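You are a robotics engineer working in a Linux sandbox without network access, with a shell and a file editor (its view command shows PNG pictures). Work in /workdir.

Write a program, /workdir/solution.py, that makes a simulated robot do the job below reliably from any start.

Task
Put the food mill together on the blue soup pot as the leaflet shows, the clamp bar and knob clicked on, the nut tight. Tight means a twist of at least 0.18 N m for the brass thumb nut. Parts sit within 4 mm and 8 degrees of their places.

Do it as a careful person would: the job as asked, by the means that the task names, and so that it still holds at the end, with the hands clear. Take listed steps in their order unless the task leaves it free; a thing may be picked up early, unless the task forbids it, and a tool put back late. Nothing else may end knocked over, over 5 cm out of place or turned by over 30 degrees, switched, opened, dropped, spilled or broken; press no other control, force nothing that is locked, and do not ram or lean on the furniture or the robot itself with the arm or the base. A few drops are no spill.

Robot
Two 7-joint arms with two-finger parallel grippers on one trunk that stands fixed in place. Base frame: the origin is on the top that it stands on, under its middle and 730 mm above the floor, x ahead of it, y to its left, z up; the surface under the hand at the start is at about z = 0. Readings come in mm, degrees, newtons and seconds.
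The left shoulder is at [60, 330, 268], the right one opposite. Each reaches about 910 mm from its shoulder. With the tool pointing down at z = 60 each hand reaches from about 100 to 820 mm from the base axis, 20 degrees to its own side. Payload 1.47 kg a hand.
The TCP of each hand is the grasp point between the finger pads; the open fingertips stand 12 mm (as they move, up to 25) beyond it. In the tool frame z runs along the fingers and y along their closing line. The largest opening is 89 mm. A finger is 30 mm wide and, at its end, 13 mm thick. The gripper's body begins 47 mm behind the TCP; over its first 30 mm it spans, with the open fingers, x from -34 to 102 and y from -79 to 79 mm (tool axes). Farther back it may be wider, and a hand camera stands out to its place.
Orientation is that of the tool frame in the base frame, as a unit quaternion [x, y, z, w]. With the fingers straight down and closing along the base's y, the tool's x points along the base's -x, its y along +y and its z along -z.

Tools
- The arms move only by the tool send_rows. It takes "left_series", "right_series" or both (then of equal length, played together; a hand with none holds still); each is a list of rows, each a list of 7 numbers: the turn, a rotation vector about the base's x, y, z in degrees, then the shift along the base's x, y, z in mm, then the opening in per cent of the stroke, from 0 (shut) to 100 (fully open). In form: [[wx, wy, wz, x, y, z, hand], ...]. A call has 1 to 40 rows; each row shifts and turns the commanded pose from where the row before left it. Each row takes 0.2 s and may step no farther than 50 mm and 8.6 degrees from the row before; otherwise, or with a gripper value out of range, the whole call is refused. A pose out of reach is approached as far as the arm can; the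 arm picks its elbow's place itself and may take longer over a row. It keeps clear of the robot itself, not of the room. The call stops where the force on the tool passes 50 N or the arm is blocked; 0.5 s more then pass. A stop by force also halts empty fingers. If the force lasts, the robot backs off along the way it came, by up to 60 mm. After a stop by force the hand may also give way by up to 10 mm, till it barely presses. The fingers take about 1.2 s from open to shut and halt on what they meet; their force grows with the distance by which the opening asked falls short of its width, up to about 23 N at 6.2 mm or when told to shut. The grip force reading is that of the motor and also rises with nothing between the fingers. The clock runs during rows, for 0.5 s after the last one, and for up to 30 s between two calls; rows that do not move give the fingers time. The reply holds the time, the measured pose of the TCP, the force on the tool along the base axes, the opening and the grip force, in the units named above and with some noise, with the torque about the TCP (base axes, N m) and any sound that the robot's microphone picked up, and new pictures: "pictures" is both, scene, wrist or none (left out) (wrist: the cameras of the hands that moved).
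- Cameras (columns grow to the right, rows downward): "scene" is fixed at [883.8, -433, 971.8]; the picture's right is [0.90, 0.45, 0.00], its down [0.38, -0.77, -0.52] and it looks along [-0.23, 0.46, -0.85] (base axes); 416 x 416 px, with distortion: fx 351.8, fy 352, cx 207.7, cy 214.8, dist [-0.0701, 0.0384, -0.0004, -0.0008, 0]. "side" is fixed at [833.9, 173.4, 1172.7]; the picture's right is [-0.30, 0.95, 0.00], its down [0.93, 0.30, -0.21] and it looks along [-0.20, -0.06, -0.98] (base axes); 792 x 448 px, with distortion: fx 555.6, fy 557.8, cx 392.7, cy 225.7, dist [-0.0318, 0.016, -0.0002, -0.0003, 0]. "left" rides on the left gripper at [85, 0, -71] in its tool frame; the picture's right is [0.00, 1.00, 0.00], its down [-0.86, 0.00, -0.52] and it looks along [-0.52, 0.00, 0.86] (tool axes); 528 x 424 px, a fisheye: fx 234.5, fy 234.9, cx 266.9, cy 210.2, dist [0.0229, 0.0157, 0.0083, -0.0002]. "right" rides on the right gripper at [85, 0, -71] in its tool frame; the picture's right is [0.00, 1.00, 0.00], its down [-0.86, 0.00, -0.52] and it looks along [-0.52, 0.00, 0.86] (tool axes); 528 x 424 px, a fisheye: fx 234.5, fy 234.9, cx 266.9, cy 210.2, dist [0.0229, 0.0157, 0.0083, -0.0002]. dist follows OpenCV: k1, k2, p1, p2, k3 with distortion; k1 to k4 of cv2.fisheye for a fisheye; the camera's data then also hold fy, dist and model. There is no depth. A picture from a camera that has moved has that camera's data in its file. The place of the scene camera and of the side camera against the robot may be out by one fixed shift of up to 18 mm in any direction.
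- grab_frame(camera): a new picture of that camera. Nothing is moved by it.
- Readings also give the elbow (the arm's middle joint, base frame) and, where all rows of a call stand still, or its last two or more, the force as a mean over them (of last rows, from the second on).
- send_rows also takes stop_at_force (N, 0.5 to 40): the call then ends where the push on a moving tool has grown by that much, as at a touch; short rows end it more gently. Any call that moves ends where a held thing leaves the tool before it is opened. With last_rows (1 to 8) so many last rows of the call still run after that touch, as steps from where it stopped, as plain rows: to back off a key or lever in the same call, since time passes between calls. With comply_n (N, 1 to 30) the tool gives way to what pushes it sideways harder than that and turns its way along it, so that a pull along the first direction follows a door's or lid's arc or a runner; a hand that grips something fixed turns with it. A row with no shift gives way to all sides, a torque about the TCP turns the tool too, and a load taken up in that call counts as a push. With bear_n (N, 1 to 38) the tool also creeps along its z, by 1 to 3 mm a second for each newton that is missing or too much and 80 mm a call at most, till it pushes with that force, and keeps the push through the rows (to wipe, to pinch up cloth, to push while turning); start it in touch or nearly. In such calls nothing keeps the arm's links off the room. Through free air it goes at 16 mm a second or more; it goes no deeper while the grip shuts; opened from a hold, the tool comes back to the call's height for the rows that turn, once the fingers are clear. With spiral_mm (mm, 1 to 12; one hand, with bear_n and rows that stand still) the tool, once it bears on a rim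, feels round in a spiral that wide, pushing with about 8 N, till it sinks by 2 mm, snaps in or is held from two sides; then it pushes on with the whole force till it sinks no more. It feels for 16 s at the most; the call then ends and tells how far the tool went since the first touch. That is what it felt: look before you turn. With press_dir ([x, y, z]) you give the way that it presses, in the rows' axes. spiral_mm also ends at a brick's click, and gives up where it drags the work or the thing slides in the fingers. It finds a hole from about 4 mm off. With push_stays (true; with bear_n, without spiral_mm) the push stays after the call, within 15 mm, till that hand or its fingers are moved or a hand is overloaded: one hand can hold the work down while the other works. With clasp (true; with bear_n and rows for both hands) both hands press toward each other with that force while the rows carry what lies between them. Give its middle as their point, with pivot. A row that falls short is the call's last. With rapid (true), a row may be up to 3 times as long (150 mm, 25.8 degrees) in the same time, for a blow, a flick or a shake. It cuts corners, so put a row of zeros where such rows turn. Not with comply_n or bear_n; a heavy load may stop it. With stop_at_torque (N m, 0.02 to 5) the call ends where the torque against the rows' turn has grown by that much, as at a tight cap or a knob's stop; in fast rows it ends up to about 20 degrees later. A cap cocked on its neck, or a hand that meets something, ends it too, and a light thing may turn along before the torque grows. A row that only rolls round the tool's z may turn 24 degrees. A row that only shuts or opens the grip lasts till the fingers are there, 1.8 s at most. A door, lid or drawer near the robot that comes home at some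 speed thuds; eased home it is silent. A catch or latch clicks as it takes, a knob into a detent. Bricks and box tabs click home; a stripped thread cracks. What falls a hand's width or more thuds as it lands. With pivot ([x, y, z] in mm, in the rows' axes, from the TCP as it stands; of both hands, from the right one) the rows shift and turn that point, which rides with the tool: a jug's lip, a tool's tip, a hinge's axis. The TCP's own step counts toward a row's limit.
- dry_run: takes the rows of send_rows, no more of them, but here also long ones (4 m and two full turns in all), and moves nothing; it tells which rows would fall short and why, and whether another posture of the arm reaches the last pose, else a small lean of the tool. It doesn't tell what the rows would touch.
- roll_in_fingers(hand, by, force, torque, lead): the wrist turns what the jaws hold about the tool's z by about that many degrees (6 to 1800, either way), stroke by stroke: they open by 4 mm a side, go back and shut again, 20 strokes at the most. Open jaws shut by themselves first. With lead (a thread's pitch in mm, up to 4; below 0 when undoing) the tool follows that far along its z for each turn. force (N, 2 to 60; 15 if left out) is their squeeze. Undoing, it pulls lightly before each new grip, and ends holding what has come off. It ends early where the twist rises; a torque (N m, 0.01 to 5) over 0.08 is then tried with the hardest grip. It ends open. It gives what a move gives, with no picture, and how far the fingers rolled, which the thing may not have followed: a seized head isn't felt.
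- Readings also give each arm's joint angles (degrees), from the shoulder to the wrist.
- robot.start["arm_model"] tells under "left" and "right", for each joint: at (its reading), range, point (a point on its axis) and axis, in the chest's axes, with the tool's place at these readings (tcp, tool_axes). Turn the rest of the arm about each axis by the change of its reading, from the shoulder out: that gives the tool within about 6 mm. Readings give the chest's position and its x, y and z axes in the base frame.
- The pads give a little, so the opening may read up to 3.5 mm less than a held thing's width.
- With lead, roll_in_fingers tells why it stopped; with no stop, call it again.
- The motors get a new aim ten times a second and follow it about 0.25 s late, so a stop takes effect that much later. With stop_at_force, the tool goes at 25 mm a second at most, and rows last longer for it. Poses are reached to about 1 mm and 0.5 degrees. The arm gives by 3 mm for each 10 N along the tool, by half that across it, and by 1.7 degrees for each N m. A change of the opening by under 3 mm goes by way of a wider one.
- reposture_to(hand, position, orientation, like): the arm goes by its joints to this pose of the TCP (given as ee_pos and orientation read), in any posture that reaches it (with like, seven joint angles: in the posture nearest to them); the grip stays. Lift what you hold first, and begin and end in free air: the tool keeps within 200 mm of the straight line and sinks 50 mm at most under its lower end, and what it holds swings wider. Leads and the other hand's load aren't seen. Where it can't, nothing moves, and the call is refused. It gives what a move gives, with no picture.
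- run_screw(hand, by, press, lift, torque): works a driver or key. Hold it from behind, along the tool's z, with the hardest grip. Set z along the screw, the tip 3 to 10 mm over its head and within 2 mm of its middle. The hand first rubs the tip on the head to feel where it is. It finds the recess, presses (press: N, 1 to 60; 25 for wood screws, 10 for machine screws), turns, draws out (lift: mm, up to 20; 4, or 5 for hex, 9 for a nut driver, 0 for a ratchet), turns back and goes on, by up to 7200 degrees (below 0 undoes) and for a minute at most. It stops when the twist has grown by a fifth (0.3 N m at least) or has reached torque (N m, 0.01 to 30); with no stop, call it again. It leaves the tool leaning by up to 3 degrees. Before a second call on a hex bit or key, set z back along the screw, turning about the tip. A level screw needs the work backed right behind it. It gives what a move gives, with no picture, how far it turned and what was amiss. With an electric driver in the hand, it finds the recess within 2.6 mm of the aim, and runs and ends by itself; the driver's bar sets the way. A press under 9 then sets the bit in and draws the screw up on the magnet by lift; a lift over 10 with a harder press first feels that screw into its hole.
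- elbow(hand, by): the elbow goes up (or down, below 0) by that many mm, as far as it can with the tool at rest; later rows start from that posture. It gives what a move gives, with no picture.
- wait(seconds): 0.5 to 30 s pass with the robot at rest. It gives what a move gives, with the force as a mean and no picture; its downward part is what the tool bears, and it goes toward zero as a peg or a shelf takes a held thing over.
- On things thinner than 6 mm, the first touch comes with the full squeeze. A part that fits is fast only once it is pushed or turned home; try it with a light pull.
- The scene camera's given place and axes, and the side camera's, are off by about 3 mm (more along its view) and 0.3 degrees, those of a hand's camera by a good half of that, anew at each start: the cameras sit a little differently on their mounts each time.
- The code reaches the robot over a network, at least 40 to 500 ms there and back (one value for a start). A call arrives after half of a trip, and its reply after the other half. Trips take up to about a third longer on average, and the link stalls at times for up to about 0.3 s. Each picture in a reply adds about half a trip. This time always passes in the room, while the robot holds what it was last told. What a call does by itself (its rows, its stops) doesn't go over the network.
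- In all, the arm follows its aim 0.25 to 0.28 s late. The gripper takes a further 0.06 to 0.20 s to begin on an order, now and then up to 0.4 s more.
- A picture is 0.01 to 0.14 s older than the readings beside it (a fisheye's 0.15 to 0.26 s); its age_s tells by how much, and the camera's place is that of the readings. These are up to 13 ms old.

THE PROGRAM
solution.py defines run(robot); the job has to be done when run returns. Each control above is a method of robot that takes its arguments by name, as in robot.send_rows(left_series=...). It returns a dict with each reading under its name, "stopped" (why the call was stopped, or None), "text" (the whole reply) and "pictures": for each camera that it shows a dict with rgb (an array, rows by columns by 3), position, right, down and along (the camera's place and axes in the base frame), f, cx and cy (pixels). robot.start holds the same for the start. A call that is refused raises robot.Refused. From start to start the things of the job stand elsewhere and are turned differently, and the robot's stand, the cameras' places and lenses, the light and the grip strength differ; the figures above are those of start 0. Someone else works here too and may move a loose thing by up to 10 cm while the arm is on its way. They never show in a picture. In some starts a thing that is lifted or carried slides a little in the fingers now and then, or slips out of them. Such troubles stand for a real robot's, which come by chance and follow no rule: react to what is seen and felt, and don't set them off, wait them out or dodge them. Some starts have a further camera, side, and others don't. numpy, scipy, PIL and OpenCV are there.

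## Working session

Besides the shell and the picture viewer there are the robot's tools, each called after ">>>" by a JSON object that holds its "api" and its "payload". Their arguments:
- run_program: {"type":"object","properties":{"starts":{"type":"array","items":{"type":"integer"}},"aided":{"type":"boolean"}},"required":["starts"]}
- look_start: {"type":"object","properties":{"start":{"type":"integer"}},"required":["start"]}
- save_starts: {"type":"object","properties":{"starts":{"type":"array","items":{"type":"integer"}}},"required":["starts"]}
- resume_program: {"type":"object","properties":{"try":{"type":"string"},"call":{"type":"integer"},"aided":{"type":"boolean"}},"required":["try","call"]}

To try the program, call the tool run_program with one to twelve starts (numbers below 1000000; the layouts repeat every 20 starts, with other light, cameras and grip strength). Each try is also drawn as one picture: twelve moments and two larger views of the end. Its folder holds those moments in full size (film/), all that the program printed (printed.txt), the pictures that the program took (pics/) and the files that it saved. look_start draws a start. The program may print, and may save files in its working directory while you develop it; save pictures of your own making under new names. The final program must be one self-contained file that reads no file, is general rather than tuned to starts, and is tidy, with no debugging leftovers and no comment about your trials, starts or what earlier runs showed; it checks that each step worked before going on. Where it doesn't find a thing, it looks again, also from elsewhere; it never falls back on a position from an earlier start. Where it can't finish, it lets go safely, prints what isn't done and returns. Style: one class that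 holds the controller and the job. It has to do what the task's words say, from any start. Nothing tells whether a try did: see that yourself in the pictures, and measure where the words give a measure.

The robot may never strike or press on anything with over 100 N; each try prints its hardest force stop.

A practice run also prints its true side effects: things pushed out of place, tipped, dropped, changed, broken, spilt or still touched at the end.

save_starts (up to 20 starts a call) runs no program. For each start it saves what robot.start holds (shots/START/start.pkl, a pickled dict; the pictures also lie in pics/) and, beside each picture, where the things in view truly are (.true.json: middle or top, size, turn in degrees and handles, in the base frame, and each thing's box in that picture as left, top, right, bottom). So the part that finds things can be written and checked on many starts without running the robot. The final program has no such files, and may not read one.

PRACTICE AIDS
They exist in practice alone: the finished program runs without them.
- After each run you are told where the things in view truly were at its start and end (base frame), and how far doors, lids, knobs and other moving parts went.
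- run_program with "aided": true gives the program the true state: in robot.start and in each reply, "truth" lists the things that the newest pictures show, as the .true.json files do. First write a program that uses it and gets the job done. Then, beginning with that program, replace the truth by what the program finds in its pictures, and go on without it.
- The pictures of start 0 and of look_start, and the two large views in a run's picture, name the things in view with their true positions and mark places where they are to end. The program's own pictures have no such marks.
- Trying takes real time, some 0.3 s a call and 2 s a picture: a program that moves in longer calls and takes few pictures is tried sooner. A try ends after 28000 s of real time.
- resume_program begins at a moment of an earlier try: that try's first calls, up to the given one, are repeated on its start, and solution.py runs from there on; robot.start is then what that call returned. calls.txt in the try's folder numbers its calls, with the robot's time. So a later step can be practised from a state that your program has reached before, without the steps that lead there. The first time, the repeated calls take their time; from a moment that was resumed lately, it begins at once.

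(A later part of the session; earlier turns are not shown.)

```bash
cd /workdir; sed -n 500,932p src/e_job.py
```

```text
        if load.name == "spring":
            slips, spread, trust = slips[:2], (0.1, 0.4, 0.8, 0.5, 0.3, 3), 0.15
        if load.name == "hopper":
            slips, spread, trust = slips + [turn(X * sag) for sag in (3, -3, 6, -6)], (0.8, 0.8, 1.5, 4, 3, 3), 0.02
        fits = [fit_edges(model, frame @ slip @ inverse(frame) @ expected, [view], spread, (6, 4, 2, 2), frame=frame)
                for slip in slips]
        pose, score = max(fits, key=lambda fit: fit[1] + trust * (fit is fits[0]))
        if score < FAINT or not self.holds():
            return False
        load.grip = inverse(pose) @ view.tool
        return True

    def close_at(self, hand, grasp, gap):
        """Bring the fingers, opened to a gap, to a grasp and shut them; tells whether they got there."""
        self.opening[hand] = gap / 0.89
        if askew(self.tool(hand), grasp) > 12 or apart(self.tool(hand), grasp) > 80:
            self.travel(hand, grasp @ shift(z=-55), raised=True)
        self.set_gap(hand, gap)
        for height, step in ((42, 5), (6, 5), (0, 2)):
            free = self.move(hand, grasp @ shift(z=-height), step, stop_at_force=4)
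            if not free:
                break
        if apart(self.tool(hand), grasp) > 4:
            return False
        if not free:
            self.move(hand, shift(z=1.5) @ self.tool(hand))
        self.set_gap(hand, 0)
        return True

    def pick_up(self, plan):
        hand, grasp = plan.hand, plan.pose @ plan.grip
        if self.close_at(hand, grasp, plan.gap):
            self.load = plan
            plan.grip = inverse(plan.pose) @ self.tool(hand)
            if self.holds():
                self.move(hand, shift(z=25) @ self.aims[hand], 10)
                if self.measure_grip(self.look(hand)):
                    return True
                if self.holds():
                    self.move(hand, grasp, 3, stop_at_force=3)
        self.failed_grasps.append(grasp)
        self.let_go(hand, plan.gap)
        return False

    def let_go(self, hand, gap, by=50):
        """Open the fingers and draw them back."""
        self.set_gap(hand, gap)
        self.load = None
        self.move(hand, self.aims[hand] @ shift(z=-by), 12)
        self.opening[hand] = 100.0

    def set_down(self, goal):
        """Lay the load down at a pose."""
        load = self.load
        if self.holds():
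            self.travel(load.hand, goal @ load.grip, raised=True)
        if self.holds():
            self.measure_grip(self.look(load.hand))
            self.move(load.hand, shift(z=20) @ goal @ load.grip, 5, stop_at_force=3)
            self.move(load.hand, shift(z=-12) @ goal @ load.grip, 2.5, stop_at_force=3)
        self.release()

    def release(self):
        """Let go of the load and keep where it is, unless it has left the fingers before."""
        load = self.load
        if self.holds():
            self.poses[load.name] = self.held_pose()
        else:
            print(f"The {load.name} slipped out of the fingers.")
            del self.poses[load.name]
        self.let_go(load.hand, load.width + 12)

    # ---- putting a part on the mill

    def aim(self):
        """Carry the load over its place and look at both; gives the stations on the way down, or None.

        A hand that leans far takes its first look standing upright, as it judges distance badly from the side.
        """
        load, spec = self.load, PARTS[self.load.name]
        drop = (inverse(self.seat(load.name, 0)) @ load.goal)[2, 3] if load.name == "spring" else 0
        for _ in range(3):
            seat = self.seat(load.name, yaw_of(load.goal))
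            first = hover = seat @ shift(z=spec.gates[0]) @ load.grip
            if angle_between(hover[:3, 2], -Z) > 40:
                first = placed(swing(hover[:3, 2], -Z) @ hover, hover[:3, 3])
            views = self.look_from(load.hand, self.beside(load.hand, first, min(70, MODELS[load.name].radius + 15)))
            if not self.holds():
                return None
            self.travel(load.hand, hover)
            views.append(self.look(load.hand))
            if not self.measure_grip(views[-1]):
                return None
            for view in views:
                view.covers.append((MODELS[load.name], view.tool @ inverse(load.grip)))
            if self.track(views) and apart(seat, self.seat(load.name, 0)) < 12:
                break
        else:
            return None
        if spec.base != "pot":
            self.measure(spec.base, views)
        seat = self.nearest_seat(load.name, load.goal)
        stations = [seat @ shift(z=height) for height in spec.gates]
        if load.name == "bar":
            seat = level((self.poses["hopper"] @ BAR_SEAT)[:3, 3], yaw_of(seat))
            stations.append(seat @ shift(z=spec.gates[-1]))
        return stations + [seat @ shift(z=drop)]

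    def lower(self, stations):
        """Lower the load through the stations till it touches; where it catches, try again a little to the side."""
        load, offset = self.load, shift()
        for above, below in itertools.pairwise(stations):
            last, misses = below is stations[-1], []
            while True:
                self.move(load.hand, offset @ above @ load.grip, 8)
                self.move(load.hand, offset @ below @ shift(z=-4 * last) @ load.grip, 5 if above is stations[0] else 2.5,
                          stop_at_force=3)
                if not self.holds():
                    return False
                left = (self.held_pose() - below)[:3, 3]
                if left[2] < (LEEWAY.get(load.name, 2.7) if last else 2.7):
                    break
                misses.append(left[:2])
                if len(misses) == 10 or len(misses) % 4 == 2 and not self.measure_grip(self.look(load.hand)):
                    return False
                offset = shift(*likeliest_offset(misses, self.tool(load.hand)[:3, 1]))
        return True

    def clicked(self, heard):
        """Whether there was a click since so many sounds had been heard."""
        return any(re.search("snap|click", sound) for sound in self.sounds[heard:])

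    def fit_on(self):
        """Put the load on the mill; tells whether it went home."""
        hand, clicks, heard = self.load.hand, self.load.name in CLICKING, len(self.sounds)
        for _ in range(3):
            stations = self.aim()
            if not stations:
                return False
            down = self.lower(stations)
            for force in (8, 15, 25) if down and clicks else ():
                if not self.clicked(heard):
                    self.move(hand, shift(z=-10) @ self.tool(hand), 1.5, stop_at_force=force)
            if self.clicked(heard) if clicks else down:
                return True
            if not self.holds():
                return False
            self.move(hand, placed(self.tool(hand), (stations[0] @ self.load.grip)[:3, 3]), 6)
        return False

    def sits_right(self, name, views):
        """Measure a part that was put on the mill, and tell whether it is in its place."""
        if name != "hopper":
            self.track(views)
        fits = [fit_edges(MODELS[name], start, views, (2, 2, 2, 3, 3, 3), (6, 4, 2, 2), self.things(name))
                for start in (self.nearest_seat(name, self.poses[name]), self.poses[name])]
        self.poses[name], score = max(fits, key=lambda fit: fit[1])
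        return score > GLIMPSED and self.in_place(name)

    def attempt(self, name):
        """Pick a part up and put it on the mill, or down for a better grasp; tells whether it is now in its place."""
        if name not in CLICKING and self.in_place(name) and self.sits_right(name, self.over_mill()):
            return True
        plan = self.approach(name)
        if not plan or not self.pick_up(plan):
            return False
        if not plan.final or not self.fit_on():
            self.set_down(plan.pose if plan.final else plan.goal)
            return False
        self.release()
        tool = self.tool(plan.hand)
        views = self.look_from(plan.hand, tool, self.beside(plan.hand, tool, 60))
        return name in self.poses and (self.sits_right(name, views) or name in CLICKING)

    def graspable(self, name, heights):
        pose = squared(name, self.poses[name])
        return self.best_move(name, pose, [(0, pose)], 40, heights=heights).cost < math.inf

    def shut_in(self, name):
        """Whether a part lies so near the pot that the fingers won't get at it beside the mill."""
        pot, order = self.poses["pot"], list(PARTS)
        heights = np.maximum(self.heights(*order[:order.index(name) + 1]), terrain([(MILL, pot)]))
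        return apart(self.poses[name], pot) < 170 and not self.graspable(name, heights)

    def make_room(self):
        """Lay aside the parts that the mill would shut in."""
        for name in 2 * list(PARTS)[1:]:
            if name in self.poses and self.shut_in(name):
                with contextlib.suppress(RuntimeError):
                    plan = self.approach(name)
                    if plan and self.pick_up(plan):
                        self.set_down(plan.goal)
                if self.load:
                    self.set_down(self.load.pose)

    def slide_mill(self, step):
        """Take the hopper by its rim and push the mill, with the pot, along the counter."""
        plan = plan_push(self.poses["hopper"], step, self.arms, self.heights("hopper"))
        if plan.cost == math.inf:
            raise RuntimeError("the mill can't be pushed")
        hand = plan.hand
        self.park(OTHER[hand])
        if self.close_at(hand, plan.grasp, 22) and 2 < self.gap(hand) < 10:
            before = self.tool(hand)
            self.move(hand, shift(*step) @ self.aims[hand], 4, stop_at_force=15)
            for name in self.built[1:]:
                self.poses[name] = shift(*(self.tool(hand) - before)[:2, 3]) @ self.poses[name]
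            self.follow_pot()
        self.let_go(hand, 22)
        self.track(self.over_mill())
        self.follow_pot()

    def make_way(self, name):
        """Push the mill away from a part if that has come to lie too close to it for the fingers."""
        pot, rest = self.poses["pot"], self.heights(name, *self.built)
        away = (pot[:3, 3] - carry(self.poses[name], MODELS[name].middle)) * (1, 1, 0)
        if not 72 < np.linalg.norm(away) < 230 or self.graspable(name, self.heights(name)):
            return
        mill = [(MODELS[each], self.poses[each]) for each in self.built]
        skin, wide = np.vstack([carry(at, model.skin) for model, at in mill]), widened(rest, 10)
        for length, swerve in itertools.product((55, 85), (0, 25, -25, 50, -50, 75, -75)):
            step = carry(turn(Z * (heading(away) + swerve)), X * length)
            heights = np.maximum(rest, terrain([(model, shift(*step) @ at) for model, at in mill]))
            if (self.on_counter(carry(pot, step), 100) and min(headroom(wide, skin + step * share) for share in (0.5, 1)) > -2
                    and self.graspable(name, heights)):
                self.pot_place = pot if self.pot_place is None else self.pot_place
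                self.slide_mill(step)
                return

    def bring_back(self):
        """Push a mill that has made way back to where the pot stood."""
        for _ in range(3):
            if self.pot_place is not None and apart(self.poses["pot"], self.pot_place) > 15:
                self.slide_mill((self.pot_place - self.poses["pot"])[:3, 3] * (1, 1, 0))
        self.pot_place = None

    def put_on(self, name):
        setbacks = 0
        for _ in range(12):
            self.find(name)
            try:
                if self.attempt(name):
                    return
            except RuntimeError:
                setbacks += 1
                if setbacks == 3:
                    raise
                if self.load:
                    self.set_down(self.load.pose)
                elif "hopper" in self.built and name in self.poses:
                    self.make_way(name)
                self.poses.pop(name, None)
        raise RuntimeError(f"the {name} won't go in its place")

    # ---- the nut

    def hold_crank(self, plan):
        """Take the crank's pin between one hand's fingers; tells whether it is there."""
        hand = plan.holder
        self.park(plan.turner)
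        self.opening[hand] = 36 / 0.89
        self.travel(hand, plan.hold @ shift(z=-60))
        if self.move(hand, plan.hold @ shift(z=-8), 5, stop_at_force=3) and self.move(hand, plan.hold, 3, stop_at_force=3):
            self.set_gap(hand, 0)
        self.crank_holder = hand
        return 4 < self.gap(hand) < FORK

    def ease_crank(self):
        """Let the pin settle and keep it in a loose fork: the crank droops on its shaft, and the nut has to draw it level."""
        for gap in (FORK + 8, FORK):
            self.set_gap(self.crank_holder, gap)

    def free_crank(self):
        hand, self.crank_holder = self.crank_holder, None
        self.let_go(hand, 36)

    def reach_nut(self, hand, grasp, roll=0):
        """Lower the open fingers round the nut, ready for a roll of so many degrees; tells whether they got there."""
        self.set_gap(hand, 42)
        self.travel(hand, shift(z=25) @ grasp, onward=[grasp @ turn(Z * roll * share) for share in np.linspace(0.2, 1, 5)])
        if self.move(hand, shift(z=6) @ grasp, 5, stop_at_force=3):
            self.move(hand, grasp, 2, stop_at_force=3)
        return apart(self.tool(hand), grasp) < 3

    def turn_nut(self, hand, grasp, by):
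        """Roll the nut in the fingers; gives how far they rolled until the twist rose, or None if it didn't."""
        rolled = None
        if self.reach_nut(hand, grasp, math.copysign(STROKE, by)):
            self.note(self.robot.roll_in_fingers(hand=hand, by=by, force=15, torque=TWIST, lead=math.copysign(THREAD, by)))
            self.aims[hand] = self.tool(hand)
            slipped_at = re.search(r"slip, at about (\d+\.\d+)", self.reading["text"])
            if "twist at the wrist rose" in self.reading["text"]:
                rolled = self.reading["fingers rolled"]
            elif slipped_at and float(slipped_at[1]) >= LEAST_TWIST:
                rolled = 0
        self.let_go(hand, 42, 25)
        return rolled

    def screw_down(self, plan):
        """Turn the nut until it is seen to be down and has twice met the twist; tells whether it came to that."""
        hand, twists = plan.turner, [None, None]
        for _ in range(10):
            over = placed(plan.twist, carry(self.poses["nut"], Z * 73))
            self.opening[hand] = 100.0
            self.ease_crank()
            views = self.look_from(hand, over @ turn(Z * 80), over)
            if not self.track(views) or not self.measure("nut", views):
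                return False
            self.follow_pot()
            stuck, down = None not in twists[-2:], self.poses["nut"][2, 3] < NUT_DOWN
            if stuck and down and twists[-1] < 60:
                self.nut_tight = True
                self.poses["crank"] = level(self.poses["nut"][:3, 3], yaw_of(self.poses["crank"])) @ inverse(NUT_SEAT)
                self.measure("crank", views)
                return True
            cocked = stuck and not down
            twist = self.turn_nut(hand, placed(plan.twist, carry(self.poses["nut"], Z * 28)), -180 if cocked else 720)
            twists.append(None if cocked else twist)
        return False

    def tighten(self):
        """Turn the nut tight with one hand while the other keeps the crank and its shaft from turning along."""
        wide, failed = widened(terrain(self.fixtures), 30), []
        while len(failed) < 4:
            plan = plan_tightening(self.poses["crank"], self.arms, self.heights(), wide, failed)
            if plan.cost == math.inf:
                break
            tight = self.hold_crank(plan) and self.screw_down(plan)
            self.free_crank()
            if tight:
                return
            failed.append(plan)
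            views = self.over_mill()
            self.track(views)
            for name in ("crank", "nut"):
                self.measure(name, views)
        raise RuntimeError("the nut won't come tight")

    # ---- the whole job

    def inspect(self):
        """Measure the finished mill; gives its way to the pot's middle, and the shaft's turn to where the leaflet has it."""
        for height in (255, 285, 315):
            views = self.over_mill(height)
            if not (self.track(views) and self.measure("bar", views) and self.measure("crank", views)):
                continue
            crank = self.poses["crank"]
            self.poses["knob"] = crank @ PARTS["knob"].seat
            self.poses["paddle"] = level((*crank[:2, 3], seat_height("paddle")), yaw_of(crank))
            if self.measure("knob", views):
                self.measure_blade(views)
                self.follow_pot()
                astray = np.mean([wrap(self.yaws("paddle")[0] - yaw_of(self.poses[name])) for name in ("paddle", "crank")])
                return (self.poses["pot"] - self.poses["hopper"])[:3, 3] * (1, 1, 0), astray
        raise RuntimeError("the finished mill can't be made out")

    def true_up(self):
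        """Take the mill by its tight nut, slide it to the middle of the pot and set the crank square.

        The closing fingers turn the nut a little, by the same each time, which the next turn allows for.
        """
        (off, astray), allowance = self.inspect(), 0
        for _ in range(4):
            if np.linalg.norm(off) < 1.7 and abs(astray) < 2.5:
                break
            over, heights = carry(self.poses["nut"], Z * 28), self.heights()
            hand, grasp = min(((hand, level(over, yaw_of(self.poses["crank"]) + half) @ DOWN) for hand in HANDS for half in (0, 180)),
                              key=lambda way: min(strain(self.arms[way[0]], way[1], 0, heights), 50) + self.reach(way[0], over) / 100)
            self.park(OTHER[hand])
            if self.reach_nut(hand, grasp):
                self.set_gap(hand, 0)
                goal = level((*self.poses["pot"][:2, 3], over[2]), yaw_of(grasp @ DOWN) + astray + allowance) @ DOWN
                self.move(hand, shift(*unit(off) * SHAFT_PLAY) @ goal, 2, stop_at_force=12)
                self.move(hand, goal, 2, stop_at_force=12)
                self.poses["crank"] = self.poses["crank"] @ turn(Z * astray)
            self.let_go(hand, 42, 25)
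            off, astray = self.inspect()
            allowance += astray
        bar = inverse(self.poses["hopper"]) @ self.poses["bar"]
        if np.linalg.norm(off) > 3.5 or abs(astray) > 5 or apart(bar, BAR_SEAT) > 3.5 or not self.in_place("knob"):
            raise RuntimeError("the mill doesn't sit true on the pot")

    def build(self):
        for nearer in (0, 120, -90):
            views = self.survey(nearer)
            if self.map_counter(views):
                break
        else:
            raise RuntimeError("the counter can't be made out")
        self.take_stock(views)
        self.find("pot")
        self.built.append("pot")
        self.make_room()
        for name in PARTS:
            self.put_on(name)
            self.built.append(name)
            self.failed_grasps.clear()
            print(f"The {name} is on.")
            self.bring_back()
            if name == "nut":
                self.tighten()
                print("The nut is tight.")
        self.true_up()

    def finish(self):
        """Put down what is held and take both hands away."""
        regardless = contextlib.suppress(RuntimeError, self.robot.Refused)
        with regardless:
            if self.load:
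                self.set_down(self.load.pose)
        with regardless:
            if self.load:
                self.release()
            if self.crank_holder:
                self.free_crank()
        for hand in HANDS:
            with regardless:
                self.park(hand)

    def run(self):
        try:
            self.build()
            print("The food mill is put together.")
        except (RuntimeError, self.robot.Refused) as error:
            undone = [f"putting the {name} on" for name in PARTS if name not in self.built]
            undone += ["tightening the nut"] * (not self.nut_tight) + ["setting the mill true"]
            print(f"Stopped: {error}. Not done: {', '.join(undone)}.")
        if self.counter is not None:
            self.finish()


def run(robot):
    FoodMillJob(robot).run()
```

```bash
cd /workdir; cat src/d_planning.py
```

```text
# ------------------------------------------------------------------------------------- planning

HANDS = {"left": 1, "right": -1}
OTHER = {"left": "right", "right": "left"}
DOWN = turn(Y * 180)
CELL, CORNER, CELLS = 2.0, np.array([-100.0, -900.0]), (520, 940)
PITCHES = (0, 10, -10, 20, -20, 32, -32, 45, -45, 56, -56, 66, -66, 90, -90)
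SKIRT = np.vstack([Z * -60, ring(48, -36, 38)[0]])
UPPER_ARM, PADDING = solid(boxes=[box((-30, 30), (-20, 100), (-30, 280))], step=50), 44


def hold(width, span, frames, cost=0):
    """Where a part may be gripped: it is width thick over a span of the z axis of each of the frames."""
    return SimpleNamespace(width=width, span=span, frames=frames, cost=cost)


def part(base, seat, gates, *holds):
    """A part sits at seat on its base; on the way down it is lined up at the gates, which are heights above the seat."""
    return SimpleNamespace(base=base, seat=shift(*seat), gates=gates, holds=holds)


RIM = [turn(Z * bearing) @ shift(82, 0, 65) @ turn(Y * 18) @ turn(Z * side)
       for bearing in range(50, 311, 20) for side in (90, -90)]
PARTS = {
    "hopper": part("pot", (0, 0, 70.3), (45, 23), hold(6, (-28, 4), RIM)),
    "disc": part("hopper", (0, 0, 2.5), (90, 8), hold(11.6, (4, 24), turned(AROUND))),
    "paddle": part("disc", (0, 0, 3.2), (85, 17), hold(12.4, (54, 88), turned(AROUND))),
    "spring": part("paddle", (0, 0, 31), (100, 86, 61, 42), hold(19.6, (1, 29), turned(AROUND))),
    "bar": part("paddle", (0, 0, 54.5), (78, 53, 28, 14), hold(26.6, (10, 30), turned((0, 180))),
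                hold(26.6, (17, 30), turned(AROUND), 6)),
    "crank": part("paddle", (0, 0, 88), (45, 29, 16), hold(22, (0, 13.8), turned((0, 180))),
                  hold(7.6, (4, 28), [shift(62) @ frame for frame in turned(AROUND)], 7)),
    "nut": part("paddle", (0, 0, 109), (26, 8), hold(26.6, (0, 15.6), turned(AROUND))),
    "knob": part("crank", (62, 0, 5.3), (46, 29), hold(25.6, (6, 34), turned(AROUND))),
}


def seat_height(name):
    return 0 if name == "pot" else seat_height(PARTS[name].base) + PARTS[name].seat[2, 3]


def squared(name, pose):
    """A part's pose; a round part is turned about its own axis until its y is level."""
    return level(pose[:3, 3], heading(pose[:3, 2])) @ turn(Y * tilt_of(pose)) if name in ROUND else pose


def cells(points):
    return tuple(np.clip((points[:, :2] - CORNER) / CELL, 0, np.subtract(CELLS, 1)).astype(int).T)


def terrain(things, wall=math.inf):
    """A map of the greatest height of the things at each place, with a wall beyond a given y."""
    heights = np.zeros(CELLS, np.float32)
    for model, pose in things:
        points = carry(pose, model.skin).astype(np.float32)
        np.maximum.at(heights, cells(points), points[:, 2])
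    heights[:, CORNER[1] + CELL * np.arange(CELLS[1]) > wall] = 900
    return cv2.dilate(heights, np.ones((3, 3), np.uint8))


def widened(heights, margin):
    size = 2 * round(margin / CELL) + 1
    return cv2.dilate(heights, cv2.getStructuringElement(cv2.MORPH_ELLIPSE, (size, size)))


def headroom(heights, points):
    return float((points[:, 2] - heights[cells(points)]).min())


def grounded(model, pose):
    """The pose, raised where it has the model a little below the top of the counter or of a board."""
    sinks = BOARD[:, 2] - carry(pose, model.skin)[:, 2].min()
    return shift(z=max(0, *sinks * (sinks < 4))) @ pose


@functools.cache
def gripper(narrow, wide):
    """The room that the gripper takes while its opening goes from narrow to wide, with a margin round its body."""
    fingers = [np.array([np.minimum(a[0], b[0]), np.maximum(a[1], b[1])])
               for a, b in zip(finger_boxes(narrow), finger_boxes(wide))]
    body = [box((-35, 36), (-55, 55), (-80, -45)), box((-41, 41), (-57, 57), (-200, -80)), box((-11, 11), (-89, 89), (-92, -42)),
            box((-62, -35), (-22, 22), (-126, -74)), box((36, 114), (-22, 22), (-130, -58))]
    model = solid(boxes=fingers + body, step=50)
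    model.skin = np.vstack([surface(solid(boxes=fingers[:4], step=50), 4), surface(model, 10)])
    return model


def arm_of(start, hand):
    """An arm as it stood at the start. Its ridge is to hold the leaflet's top, which stands close to the shoulders."""
    model, chest = start["arm_model"][hand], np.array(start["chest position"])
    points, tool = chest + model["point"], shift(*chest + model["tcp"])
    tool[:3, :3] = np.transpose(model["tool_axes"])
    return SimpleNamespace(side=HANDS[hand], shoulder=points[0], angles=np.array(model["at"]), points=points,
                           axes=np.array(model["axis"]), tool=tool, ridge=np.zeros((1, 3)))


def bones(elbow, wrist, hinge, tool):
    """Points along the middle of a forearm and its wrist."""
    return np.vstack([between(elbow, wrist, 40), between(wrist - 75 * hinge, wrist + 75 * hinge, 50),
                      carry(tool, between(Z * -292, Z * -132, 40))])


def underside(points):
    return (points[:, None] + SKIRT).reshape(-1, 3)


def skeleton(arm, angles):
    """The arm at these joint angles; its rates tell how the tool shifts and turns with each joint."""
    pose, points, axes = shift(), [], []
    for angle, point, axis in zip(angles - arm.angles, arm.points, arm.axes):
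        points.append(carry(pose, point))
        axes.append(pose[:3, :3] @ axis)
        pose = pose @ shift(*point) @ turn(axis * angle) @ shift(*-point)
    tool, elbow, wrist = pose @ arm.tool, points[3], points[4]
    return SimpleNamespace(tool=tool, bones=bones(elbow, wrist, axes[5], tool),
                           rates=np.hstack([np.radians(np.cross(axes, tool[:3, 3] - points)), 5 * np.array(axes)]).T,
                           splay=abs((elbow - arm.shoulder) @ unit(np.cross(Z, wrist - arm.shoulder))))


def angles_for(arm, angles, tool):
    """The joint angles that bring the tool to a pose close by with the least change, as rows do."""
    for _ in range(2):
        now = skeleton(arm, angles)
        miss = np.r_[(tool - now.tool)[:3, 3], 5 * rotation_of(tool @ inverse(now.tool))]
        angles = angles + now.rates.T @ np.linalg.solve(now.rates @ now.rates.T + 0.2 * np.eye(6), miss)
    return angles


def crowding(arm, inward, forward):
    """The cost of the upper arm, which bulges towards the other arm, coming near the ridge at these shoulder angles."""
    ridge = carry(turn(Y * -forward) @ turn(Z * arm.side * inward), arm.ridge - arm.shoulder) * (1, -arm.side, 1)
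    return max(PADDING - distance(UPPER_ARM, ridge).min(), 0) ** 2 / 12


def elbow_swing(arm, angles, poses, heights, other):
    """The steps in joint angles by which the elbow should swing before the tool goes on from the first of the poses.

    It is to stay up, unless that brings the arm near the ridge, the heights or the other arm's bones.
    """
    def awkwardness(angles):
        now = skeleton(arm, angles)
        return (crowding(arm, *angles[:2]) + max(now.splay - 40, 0) / 40 + max(abs(angles[2]) - 50, 0) / 25
                + max(15 - headroom(heights, underside(now.bones)), 0) / 5 + max(170 - cdist(now.bones, other).min(), 0) / 20
                + max(abs(angles).max() - 168, 0) / 5)

    def cost(angles):
        costs = [awkwardness(angles := angles_for(arm, angles, pose)) for pose in poses]
        return max(costs) + np.mean(costs)

    least, best, tool = cost(angles) - 1, [], skeleton(arm, angles).tool
    for way in (1, -1):
        steps, drift = [angles], way * np.eye(7)[0]
        while len(steps) < 10 and least > len(steps) / 10:
            idle = np.linalg.svd(skeleton(arm, steps[-1]).rates)[2][-1]
            drift = idle * math.copysign(12, idle @ drift)
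            steps.append(angles_for(arm, steps[-1] + drift, tool))
            if awkwardness(steps[-1]) > awkwardness(angles) + 5:
                break
            if (total := cost(steps[-1]) + len(steps) / 10) < least:
                least, best = total, steps[1:]
    return best


def posture(arm, tool):
    """The arm at a tool pose with its elbow up: its stretch, its shoulder's angles, its wrist's twist, bend and roll."""
    along, shoulder = tool[:3, 2], arm.shoulder
    flange = tool[:3, 3] - 246.8 * along
    fore = unit((flange - shoulder) * (1, 1, 0))
    for _ in range(5):
        out = unit(fore - (fore @ along) * along)
        wrist = flange - 76 * out
        stretch = float(np.linalg.norm(wrist - shoulder))
        side = unit(np.array([shoulder[1] - wrist[1], wrist[0] - shoulder[0], 0.0]))
        rise = math.degrees(math.acos(np.clip((297.7 ** 2 + stretch ** 2 - 351.2 ** 2) / (2 * 297.7 * stretch), -1, 1)))
        elbow = shoulder + 297.7 * carry(turn(side * -rise), unit(wrist - shoulder))
        fore = carry(turn(side * 12.75), unit(wrist - elbow))
    hinge = np.cross(out, along)
    return SimpleNamespace(stretch=stretch, inward=-arm.side * heading(wrist - shoulder),
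                           forward=angle_between(wrist - shoulder, Z) - rise - 10.2, twist=angle_between(hinge, side),
                           bend=angle_between(fore, along), roll=heading((out @ tool[:3, 0], hinge @ tool[:3, 0])),
                           bones=bones(elbow, wrist, hinge, tool))


def strain(arm, tool, rise, heights):
    """The cost of a tool pose to an arm; infinite where it can't. With a rise, it must also lift it and draw it back."""
    lean, costs = angle_between(tool[:3, 2], -Z), []
    for pose in [tool, shift(z=rise) @ tool, tool @ shift(z=-55)][:1 if not rise else 2 if lean < 8 else 3]:
        up = posture(arm, pose)
        if not (230 < up.stretch < 640 and 12 < up.bend < 150 and up.twist < 115 and abs(up.roll) < 160
                and headroom(heights, underside(up.bones)) > 5):
            return math.inf
        crowded = crowding(arm, up.inward, up.forward)
        if crowded:
            crowded = min(crowded, *(crowding(arm, up.inward + swing, up.forward + swing / 5) + swing / 15 for swing in (15, 30)))
        costs.append(max(up.stretch - 590, 0) / 20 + max(abs(up.roll) - 110, 0) / 30 + max(30 - up.bend, 0) / 10 + crowded)
    return lean / 25 + sum(costs) / len(costs)


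@functools.cache
def pad_offsets(width, low, high, pitch):
    """The ways to lay the pads over a part's span at this pitch, as (cost, tool's pose in the frame), best first."""
    tip = fingertip(width)
    axis = between(Z * low, Z * high, 0.25)
    options = []
    for slide, depth in itertools.product((0, 5, -5, 10, -10), np.arange((high - low) / 2 + 1.5, -8, -1.5)):
        pose = shift(z=(low + high) / 2) @ turn(Y * pitch) @ DOWN @ shift(slide, 0, depth - tip)
        x, _, z = carry(inverse(pose), axis).T
        contact = 0.25 * np.sum((abs(x) < 14) & (z < tip - 0.5) & (z > tip - 40))
        if contact >= 7:
            options.append((100 / contact + abs(slide) * 0.15 + abs(pitch) / 12 + depth / 50, pose))
    return sorted(options, key=lambda option: option[0])


def plan_move(name, pose, goals, rise, arms, heights, failed):
    """The cheapest grasp that takes a part from its pose to one of the goals, given as (cost, pose).

    arms maps each hand to its arm and its tool's present pose; grasps like the failed ones cost more.
    The cost is infinite where there is none.
    """
    skin = thinned(MODELS[name].skin, 400)
    sites = [(spec, frame) for spec in PARTS[name].holds for frame in spec.frames]
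    best, known = SimpleNamespace(cost=math.inf), {}

    def effort(hand, tool, lift):
        key = hand, lift, (np.rint(tool[:3] * (30, 30, 30, 0.2)) + 0.0).tobytes()
        if key not in known:
            known[key] = strain(arms[hand][0], tool, lift, heights)
        return known[key]

    def clear(tool, width, play):
        return headroom(heights, carry(tool, gripper(width + 4, width + play).skin)) > 1.2

    for pitch, (spec, frame), hand in itertools.product(PITCHES, sites, arms):
        offsets = pad_offsets(spec.width, *spec.span, pitch)
        usual = frame @ offsets[0][1]
        tool = pose @ usual
        if spec.cost + offsets[0][0] >= best.cost or tool[2, 2] > -0.35 or abs(tool[2, 1]) > 0.6:
            continue
        start = spec.cost + effort(hand, tool, 60) + 2 * abs(tool[2, 1]) + apart(tool, arms[hand][1]) / 600
        start += askew(tool, arms[hand][1]) / 180 + sum(20 for other in failed if apart(tool, other) < 30 and askew(tool, other) < 40)
        if start + offsets[0][0] >= best.cost:
            continue
        ends = [(cost + effort(hand, goal @ usual, rise) + abs(wrap(yaw_of(goal) - yaw_of(pose))) / 360, goal)
                for cost, goal in goals]
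        ends = sorted((end for end in ends if end[0] < math.inf), key=lambda end: end[0])
        for (grip_cost, offset), (play, play_cost) in itertools.product(offsets, ((16, 0), (9, 1.5))) if ends else ():
            grip, cost = frame @ offset, start + grip_cost + play_cost
            if cost + ends[0][0] >= best.cost or not clear(pose @ grip, spec.width, play):
                continue
            if distance(gripper(spec.width + play, spec.width + play), carry(inverse(grip), skin)).min() < 0.3:
                continue
            for end_cost, goal in ends:
                if cost + end_cost < best.cost and clear(goal @ grip, spec.width, 12):
                    best = SimpleNamespace(cost=cost + end_cost, name=name, pose=pose, hand=hand, grip=grip, goal=goal,
                                           width=spec.width, gap=spec.width + play)
    return best


def plan_push(hopper, step, arms, heights):
    """The best grasp of the hopper's rim to push it along by a step, as nearly from behind as can be."""
    best = SimpleNamespace(cost=math.inf)
    for hand, frame, pitch in itertools.product(HANDS, RIM, PITCHES[:5]):
        grasp = hopper @ frame @ pad_offsets(6, -28, 4, pitch)[0][1]
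        cost = angle_between((hopper - hopper @ frame)[:3, 3] * (1, 1, 0), step) / 5
        cost += strain(arms[hand], grasp, 60, heights) + strain(arms[hand], shift(*step) @ grasp, 60, heights)
        if cost < best.cost and headroom(heights, carry(grasp, gripper(10, 22).skin)) > 3:
            best = SimpleNamespace(cost=cost, hand=hand, grasp=grasp)
    return best


def plan_tightening(crank, arms, heights, wide, failed=()):
    """The best way for one hand to turn the nut while the other, lying nearly level, holds the crank's pin."""
    best = SimpleNamespace(cost=math.inf)
    for turner, holder in itertools.permutations(HANDS):
        over = carry(crank, (0, 0, 45))
        twist = level(over, heading(over - arms[turner].shoulder) + 180) @ DOWN
        rolling, turning = strain(arms[turner], twist, 25, heights), posture(arms[turner], twist).bones
        for bearing, lean in itertools.product((0, 15, -15, 30, -30), (75, 82)):
            hold = (level(carry(crank, (62, 0, 26)), yaw_of(crank) + bearing) @ turn(Y * lean) @ turn(Z * 180) @ DOWN
                    @ shift(z=-14))
            cost = rolling + abs(bearing) / 15 + (lean - 75) / 10
            cost += sum(40 - askew(hold, plan.hold) for plan in failed if plan.holder == holder and askew(hold, plan.hold) < 40)
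            for pose in (hold, hold @ shift(z=-60)):
                holding = posture(arms[holder], pose).bones
                cost += (strain(arms[holder], pose, 0, heights) + max(60 - headroom(wide, underside(holding)), 0) / 15
                         + max(230 - cdist(holding, turning).min(), 0) / 12)
            if cost < best.cost and headroom(heights, carry(hold, gripper(36, 36).skin)) > 3:
                best = SimpleNamespace(cost=cost, turner=turner, twist=twist, holder=holder, hold=hold)
    return best


def attitude(tool):
    """A tool's lean from straight down, as a rotation vector, and its yaw."""
    return rotation_of(swing(-Z, tool[:3, 2])), yaw_of(tool @ DOWN)


def lifted(arm, tool, points, heights):
    """The tool pose, lifted until the arm and these points of the tool are over the heights."""
    return shift(z=max(-headroom(heights, np.vstack([carry(tool, points), underside(posture(arm, tool).bones)])), 0)) @ tool


def route(arm, start, roll, goal, points, heights, step):
    """Poses from start, where the wrist stands at roll, to goal, lifted to keep the points and the arm over the heights."""
    (lean, yaw), (goal_lean, goal_yaw) = attitude(start), attitude(goal)
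    expected = posture(arm, goal).roll - roll + heading(goal[:3, 3] - arm.shoulder) - heading(start[:3, 3] - arm.shoulder)
    spin = expected + wrap(goal_yaw - yaw - expected)
    count = math.ceil(max(apart(start, goal) / step, math.hypot(spin, np.linalg.norm(goal_lean - lean)) * 4 / step, 1))
    poses = [placed(turn(lean + (goal_lean - lean) * share) @ turn(Z * (yaw + spin * share)) @ DOWN,
                    start[:3, 3] + (goal - start)[:3, 3] * share) for share in np.linspace(0, 1, count + 1)]
    needed = np.array([lifted(arm, pose, points, heights)[2, 3] for pose in poses])
    index = np.arange(count + 1)
    for i, pose in enumerate(poses):
        pose[2, 3] = min(max(pose[2, 3], (needed - 0.8 * step * np.maximum(abs(index - i) - 1, 0)).max()), 420)
        pose[:2, 3] += unit((arm.shoulder - pose[:3, 3])[:2]) * max(posture(arm, pose).stretch - 636, 0)
    return poses + [goal]


def rows_through(poses, step):
    """The turns and shifts, none longer than step, that lead from the first of the poses through the others."""
    rows = []
    for last, pose in itertools.pairwise(poses):
        change = np.r_[rotation_of(pose @ inverse(last)), (pose - last)[:3, 3]]
        count = math.ceil(max(askew(pose, last) / min(8.4, step / 3), apart(pose, last) / step, 1))
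        rows += [(change / count).tolist()] * count
    return rows


def likeliest_offset(misses, closing):
    """Where a hole most likely lies from where it was seen, given the level offsets at which it was missed.

    The fingers centre their load, so the doubt is least along their closing line.
    """
    grid = np.stack(np.meshgrid(*[np.arange(-4, 4.1, 0.25)] * 2), axis=-1)
    chance = np.exp(-0.5 * ((grid ** 2).sum(axis=2) + (grid @ closing[:2]) ** 2) / 1.5 ** 2)
    for miss in misses:
        chance *= 1 - 0.9 * np.exp(-(((grid - miss) ** 2).sum(axis=2) / 0.9 ** 2) ** 2)
    return grid.reshape(-1, 2)[cv2.GaussianBlur(chance, (0, 0), 2.5).argmax()]
```

```bash
cd /workdir; cat src/b_models.py; cat debug.py; cat t47.py; cat t46.py; cat lg.sh ev.sh
```

```text
# --------------------------------------------------------------------------------------- models

RED, BRASS, GREY, WOOD, BUSY = range(6, 11)
AROUND = range(0, 360, 15)


def fingertip(gap):
    """How far the fingertips stand beyond the TCP at this opening."""
    return math.sqrt(55.3 ** 2 - (gap / 2 - 9) ** 2) - 30.2


def finger_outline():
    """Edges of the open fingers, in the tool's frame."""
    y, z = 44.6, fingertip(88.85)
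    lines = [[(-12, y, z), (12, y, z)], [(-15.1, y, z - 3), (-15.1, y, z - 28)],
             [(15.2, y + 6.8, z - 2), (15.2, y + 6.8, z - 10)], [(15.2, y + 2.5, z - 1.1), (15.2, y + 5.8, z - 1.1)]]
    return solid(lines=[np.array(line) * (1, side, 1) for line in lines for side in (1, -1)], step=0.7)


def finger_boxes(gap, margin=0.0):
    y, z = gap / 2, fingertip(gap)
    half = [box((-15, 15), (y, y + 7), (z - 44, z)), box((-15, 15), (y + 7, y + 14), (z - 44, z - 13)),
            box((-19, 19), (y + 1, y + 24), (-47, z - 40))]
    return [np.sort(b * (1, side, 1), axis=0) + np.array([[-margin], [margin]]) for b in half for side in (1, -1)]


def blade(radius, count):
    """Points of the paddle's blade, which rises anticlockwise from the paddle's x axis."""
    angle = np.radians(np.linspace(0, 330.5, count))
    return np.c_[radius * np.cos(angle), radius * np.sin(angle), 2 + 3.4 * angle]


def turned(yaws, *rests):
    return [turn(Z * yaw) @ turn(rest) for rest in rests or [(0, 0, 0)] for yaw in yaws]


def kind(model, rests, colour=None, patch=lambda skin: skin):
    """Give a model the ways it may lie, and the colour that a patch of its skin shows."""
    model.rests, model.colour, model.patch = rests, colour, patch(model.skin)
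    return model


UPRIGHT = turned([0])
BOARD = box((-139, 139), (-149.5, 149.5), (0, 8.5))
MODELS = {
    "counter": kind(solid(lines=[[(-400, -603, 0), (0, -603, 0), (0, 603, 0), (-400, 603, 0)]], step=8),
                    turned(np.arange(-3, 3.1, 0.5))),
    "leaflet": kind(solid(boxes=[box((-0.5, 0), (-211, 211), (0, 302))], step=6),
                    turned(np.arange(-24, 24.1, 1.5), Y * -29.4), GREY, lambda skin: skin[skin[:, 2] < 45]),
    "board": kind(solid(boxes=[BOARD], step=6), turned(range(0, 180, 2)), WOOD, lambda skin: skin[skin[:, 2] > 8]),
    "fittings": kind(solid([rod(5.4, 9, 29, shift(-64, 75))],
                           [box((104.5, 115.5), (-45.5, 45.5), (9, 14))]), UPRIGHT),
    "pot": kind(solid([lathe([(0, 0), (70.1, 0), (70.6, 88.8), (66.9, 88.4), (66.8, 5.5), (0, 5.5)])], step=3),
                UPRIGHT, GREY, lambda skin: skin[skin[:, 2] > 88]),
    "hopper": kind(solid([lathe([(52.7, 0), (62, 0), (67, 19), (77.9, 19), (77.9, 21.5), (69.5, 21.5), (84.6, 68.6),
                                 (82.6, 70.8), (61.2, 2), (52.7, 2)]),
                          lathe([(0, 96), (7.5, 96), (9.5, 112), (9.5, 158), (5.5, 166), (0, 166)],
                                shift(z=47.5) @ turn(Y * 90))],
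                         [box((80, 96), (-8, 8), (46, 50))], step=3),
                   turned(range(0, 360, 6)), RED, lambda skin: skin[skin[:, 0] > 100]),
    "disc": kind(solid([rod(58.4, 0, 3), lathe([(0, 3), (5.8, 3), (5.8, 23), (4, 25.7), (0, 25.7)])], step=2),
                 UPRIGHT + turned(AROUND[::2], Y * 10, Y * 159), GREY),
    "paddle": kind(solid([rod(13, 10, 31), rod(6.25, 31, 88),
                          lathe([(0, 101.3), (3, 101.3), (3, 111.2), (1.7, 112.7), (0, 112.7)])],
                         [box((-3.8, 3.8), (-3.8, 3.8), (88, 101.3))], [[(13, 0, 2), *blade(54, 121), (11.3, -6.4, 21.6)]],
                         [blade(radius, 2 * radius) for radius in range(16, 54, 4)]),
                   turned(AROUND[::2], Y * 0, Y * 18, Y * -18, X * 18, X * -18) + turned(AROUND, Y * 116, Y * -116),
                   GREY, lambda skin: skin[skin[:, 2] < 25]),
    "spring": kind(solid([tube(7.4, 9.4, 1, 29)], step=1), UPRIGHT + turned(AROUND[:12], Y * 90), BUSY),
    "bar": kind(solid([tube(7.5, 13.7, 9.5, 30.3)],
                      [box(sorted((9 * side, 90 * side)), (-10.7, 10.7), (10, 15.6)) for side in (1, -1)]
                      + [box(sorted((87 * side, 90 * side)), (-10.2, 10.2), (0, 10)) for side in (1, -1)]),
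                turned(range(0, 180, 5), X * 0, X * 180) + turned(range(0, 360, 6), X * 90), RED),
    "crank": kind(solid([lathe([(0, 3.5), (3.9, 3.5), (3.9, 28.2), (2.6, 29.7), (0, 29.7)], shift(62))],
                        [box((-11, 4.5), (4.5, 11), (0, 13.8)), box((4.5, 11), (-4.5, 11), (0, 13.8)),
                         box((-4.5, 11), (-11, -4.5), (0, 13.8)), box((-11, -4.5), (-11, 4.5), (0, 13.8)),
                         box((11, 71.6), (-8, 8), (0, 3.5))], step=1),
                  turned(range(0, 360, 10), Y * 0, Y * 14, Y * -14, X * 25, X * -25, X * 90, X * -90, Y * 165), GREY),
    "nut": kind(solid([lathe([(3.15, 0), (13.2, 0), (13.2, 14.9), (12.7, 15.6), (3.15, 15.6)])], step=1),
                UPRIGHT + turned(AROUND[::3], Y * 30) + turned(AROUND[:12], Y * 90), BRASS),
    "knob": kind(solid([lathe([(0, 0), (9, 0), (12.1, 10.6), (12.9, 22.3), (11.9, 33.1), (5.3, 37.7), (0, 38)])], step=1),
                 UPRIGHT + turned(AROUND, Y * 90), RED),
}
BLADE_ENDS = solid(lines=[[(13, 0, 2), (54, 0, 2)], [blade(54, 2)[1], (11.3, -6.4, 21.6)]], step=1)
MILL, ROUND = solid([rod(91, 0, 146)], step=3), ("disc", "spring", "nut", "knob")
END_FOR_END = {name: shift(z=length) @ turn(X * 180) for name, length in (("spring", 30), ("knob", 39))}
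MOUNT = shift(85.15, 0, -70.25) @ turn(Y * -31.125) @ turn(Z * 90)


import pickle, time, traceback, builtins
np.set_printoptions(precision=1, suppress=True, linewidth=200)
LOG = SimpleNamespace(calls=0, looks=[], truth={}, job=None, f=open('trace.txt', 'w'), wall=999, j1=999, elbows=0, notes=[], leaf=None)
def desc(T): return f"{T[:3,3]} y{yaw_of(T):.1f} t{tilt_of(T):.1f}"
def say(*a): builtins.print(f"{LOG.job.reading['time_s']:.0f}s #{LOG.calls}", *a, file=LOG.f, flush=True)
def print(*a):
    say('>>', *a)
    if 'is on' not in a[0]: builtins.print(*a)
def versus(name, pose):
    t = LOG.truth.get(name)
    if not t or pose is None: return ''
    return f"[err {carry(pose, MODELS[name].middle) - t['centre']} y{t['yaw']:.0f} t{t['tilt']}]"
def wrapm(name, after):
    f = getattr(FoodMillJob, name)
    def g(self, *a, **k):
        LOG.job = self
        r = f(self, *a, **k); after(self, r, *a, **k); return r
    setattr(FoodMillJob, name, g)
def _note(s, r, reply):
    LOG.calls += 1
    for t in reply.get('truth') or []:
        key = {'arm': 'crank'}.get(t['name'].split()[-1], t['name'].split()[-1]); old = LOG.truth.get(key); LOG.truth[key] = t
        if old and key not in ('board', 'shaker') and not (s.load and s.load.name == key) and key not in s.built[1:] and np.abs(np.subtract(old['centre'], t['centre'])).max() > 4 and key != getattr(LOG, 'last', 0):
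            say('   MOVED', key, old['centre'], t['centre'], t['tilt'])
    if s.load: LOG.last = s.load.name
    if s.counter is not None: LOG.wall = min(LOG.wall, s.counter[1, 3] + 603 - reply['left_elbow'][1])
    LOG.j1 = min(LOG.j1, reply['left_joint angles'][0])
    for l in reply['text'].split('\n'):
        if 'so far' in l and l not in LOG.notes: LOG.notes.append(l); say('   !!', l[:200], np.round(s.joints('left')), np.round(s.joints('right')))
        if not l.startswith(("time_s", "left_", "right_", "chest")) and not l.endswith("as far as the arm can: row 1") and not l.startswith(("fingers rolled", "strokes", "stopped: the twist")) and 'allow a turn' not in l and 'so far' not in l and 'as much as was asked' not in l: say('   !', l[:230])
wrapm('note', _note)
def _shots(s, r, hands):
    for hand, p, tool, gap in r:
        LOG.looks.append(dict(call=LOG.calls, hand=hand, png=cv2.imencode('.png', p['rgb'])[1], pic={k: v for k, v in p.items() if k != 'rgb'}, tool=tool, gap=gap,
                              poses=dict(s.poses), built=list(s.built), load=s.load and dict(vars(s.load)), truth=dict(LOG.truth), ruled=list(s.false_sightings),
                              tools={h: s.tool(h) for h in HANDS}))
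wrapm('shots', _shots)
wrapm('search', lambda s, r, name, views, around=None, floor=4: say('search', name, f'{r[1]:.2f}', floor > 50 and floor or '', r[0] is not None and desc(r[0]), versus(name, r[0])) if around is not None or s.built else None)
wrapm('approach', lambda s, p, name: say('APPROACH', name, p and f"{p.hand} final={p.final} cost {p.cost:.1f} w{p.width} gap {p.gap} grip {p.grip[:3,3]} pitch {angle_between(p.grip[:3,2],-Z):.0f} goalyaw {yaw_of(p.goal):.0f} j {np.round(s.reading[p.hand+'_joint angles']).astype(int)}"))
wrapm('pick_up', lambda s, r, p: say('pick_up', r, 'gap', s.gap(p.hand)))
_mg = FoodMillJob.measure_grip
def mg(s, view):
    g = s.load.grip; r = _mg(s, view); d = inverse(s.load.grip) @ g
    say('  grip', r, 'moved(tool)', (inverse(s.load.grip) - inverse(g))[:3, 3], rotation_of(d), LOG.scores, 'gap', s.gap(s.load.hand), versus(s.load.name, s.held_pose())); return r
FoodMillJob.measure_grip = mg
_fe, _ft = fit_edges, fit_together
def fit_together(things, *a, **k):
    r = _ft(things, *a, **k); LOG.score = r[1]; LOG.scores = getattr(LOG, 'scores', [])[-3:] + [round(r[1], 2)]; return r
_tr = FoodMillJob.track
def tr(s, views):
    p = s.poses['pot']; r = _tr(s, views)
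    say('  track', r, LOG.scores[-1:], (s.poses['pot'] - p)[:3, 3], versus('pot', s.poses['pot'])); return r
FoodMillJob.track = tr
wrapm('measure', lambda s, r, name, views: say('  measure', name, r, LOG.scores[-3:] if name in ('paddle', 'crank') else LOG.scores[-1:], desc(s.poses[name]), versus(name, s.poses[name])))
_mv = FoodMillJob.move
def mv(s, hand, pose, step=20, **k):
    r = _mv(s, hand, pose, step, **k)
    if 'stop_at_force' in k and (not r or apart(s.tool(hand), pose) > 2.5):
        say('    guarded', r, 'left', (s.tool(hand) - pose)[:3, 3], 'F', s.reading[hand + '_wrist_force'], s.load and 'part ' + desc(s.held_pose()))
    return r
FoodMillJob.move = mv
wrapm('lower', lambda s, r, stations: say('lower', r, desc(s.held_pose()), 'aim', desc(stations[-1])))
wrapm('sits_right', lambda s, r, name, views: say('SITS', name, r, LOG.scores[-2:], desc(s.poses[name]), 'off', (inverse(s.seat(name, 0)) @ s.poses[name])[:3, 3], versus(name, s.poses[name])))
wrapm('survey', lambda s, r, *a: say('survey', a))
wrapm('set_down', lambda s, r, *a: say('set down'))
wrapm('hold_crank', lambda s, r, p: say('HOLD', r, p.holder, f'{p.cost:.1f}', 'gap', s.gap(p.holder), np.round(s.joints(p.holder))))
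wrapm('turn_nut', lambda s, r, hand, grasp, by: say('turn_nut', by, r, 'holder F', s.reading[s.crank_holder + '_wrist_force']))
_run = run
def run(robot):
    try:
        _run(robot)
    except Exception:
        builtins.print(traceback.format_exc()[-500:]); say(traceback.format_exc())
    j = LOG.job
    say('END', j.built, f'cpu {time.process_time():.0f} elbow-wall {LOG.wall:.0f} j1 {LOG.j1} steps {LOG.elbows}')
    pickle.dump(dict(looks=LOG.looks, mounts=j.mounts, chromas=j.chromas, counter=j.counter, fixtures=[p for _, p in j.fixtures], poses=j.poses), open('log.pkl', 'wb'))
def _insp(s, r):
    t = LOG.truth
    say('INSPECT', r[0], f'{r[1]:.1f}', *(['true', np.subtract(t['pot']['centre'], t['disc']['centre'])[:2] if 'disc' in t else '', 'nut', np.subtract(t['pot']['centre'], t['nut']['centre'])[:2], [t[k]['yaw'] for k in ('hopper', 'paddle', 'crank')]] if t else []))
wrapm('inspect', _insp)

_se = FoodMillJob.steer_elbow
def se(s, hand, poses):
    c, j = LOG.calls, s.joints(hand); _se(s, hand, poses)
    if LOG.calls > c: LOG.elbows += LOG.calls - c; say('    steer', hand, LOG.calls - c, np.round(j), '->', np.round(s.joints(hand)))
FoodMillJob.steer_elbow = se
wrapm('shut_in', lambda s, r, name: r and say('SHUT IN', name))
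wrapm('slide_mill', lambda s, r, step: say('SLID', step, desc(s.poses['hopper']), desc(s.poses['pot']), versus('pot', s.poses['pot']), LOG.truth.get('pot', {}).get('centre'), LOG.truth.get('hopper', {}).get('yaw')))
wrapm('measure_blade', lambda s, r, views: say('  blade', f"{yaw_of(s.poses['paddle']):.1f}", versus('paddle', s.poses['paddle'])))

def rel():
    t = LOG.truth
    if not t: return ''
    return f"p{t['paddle']['yaw']:.0f} c-p{wrap(t['crank']['yaw']-t['paddle']['yaw']):+.0f} n-p{wrap(t['nut']['yaw']-t['paddle']['yaw']):+.0f} nz{t['nut']['centre'][2]} cz{t['crank']['centre'][2]} ct{t['crank']['tilt']} pt{t['paddle']['tilt']} h{t['hopper']['yaw']}"
_tn = FoodMillJob.turn_nut
def tn(s, hand, grasp, by):
    say('NUT before', rel()); return _tn(s, hand, grasp, by)
FoodMillJob.turn_nut = tn
wrapm('screw_down', lambda s, r, plan: say('NUT done', r, rel()))
wrapm('true_up', lambda s, r: say('NUT end', rel()))
from dev import *
run=sys.argv[1]; D=L(run,'log')
st=pickle.load(open('shots/4/start.pkl','rb'))
arm=arm_of(st,'left'); leaf=carry(D['fixtures'][0],MODELS['leaflet'].points); arm.ridge=leaf[leaf[:,2]>190]
print(desc(D['fixtures'][0]), arm.shoulder, 'top corner', leaf[np.argmax(leaf[:,2]+leaf[:,1])], [l['truth']['leaflet'] for l in D['looks'] if 'leaflet' in l['truth']][::25])
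def dist(j1,j2):
    ridge = carry(turn(Y * -j2) @ turn(Z * arm.side * j1), arm.ridge - arm.shoulder) * (1, -arm.side, 1)
    d=distance(UPPER_ARM, ridge); return d.min(), ridge[d.argmin()]
for j2 in (25,30,35,40,45,50,55,60):
    print(j2,[f'{dist(j1,j2)[0]:.0f}' for j1 in range(-30,71,10)])
for j in ((28,27),(43,31),(37,40),(37,50),(52,39),(45,50)): print(j,dist(*j))
for l in D['looks']:
    if 150<l['call']<170: print(l['call'],desc(l['tool']))
from dev import *
import os
for d in sorted(glob.glob('runs/0[123]*')):
    run=os.path.basename(d)
    if run<'017' or not os.path.exists(d+'/log.pkl'): continue
    D=L(run,'log')
    if not isinstance(D,dict): continue
    ls=[l for l in D['looks'] if 'knob' in l['built'] and l['truth']]
    if not ls: continue
    t=ls[-1]['truth']
    tr=open(d+'/trace.txt').read().split('nut is tight')[-1].split('knob is on')[0].split('\n')
    ev=[x.split(' ',2)[2].strip()[:75] for x in tr if ('guarded' in x and 'part' in x) or 'heard' in x][-4:]
    print(run,'knob',t['knob']['centre'][2],t['knob']['foot_top_z'],t['knob']['tilt'],'crank',t['crank']['foot_top_z'],'bar',t['bar']['foot_top_z'], [e.replace('guarded','').replace('left','').split('part')[0][:48] for e in ev])
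#!/bin/sh
sed -e 's/; the commanded pose.*//; s/array//g; s/  */ /g; s/\[ /[/g' runs/$1/trace.txt | grep -v "approached as far as the arm can: row 1$" | cut -c1-${2:-190}
#!/bin/sh
for r in "$@"; do echo "== $r"; ./lg.sh $r 150 | grep -E "MOVED|leant|blocked|slipped|INSPECT|turn_nut|meet the other|!|SHUT|SLID|END|None$|False [^l]|False$|set down|survey|Error|Stopped|HOLD|NUT" | grep -v "heard: snap\|720 None"; ./lg.sh $r | grep -c guarded; done
```

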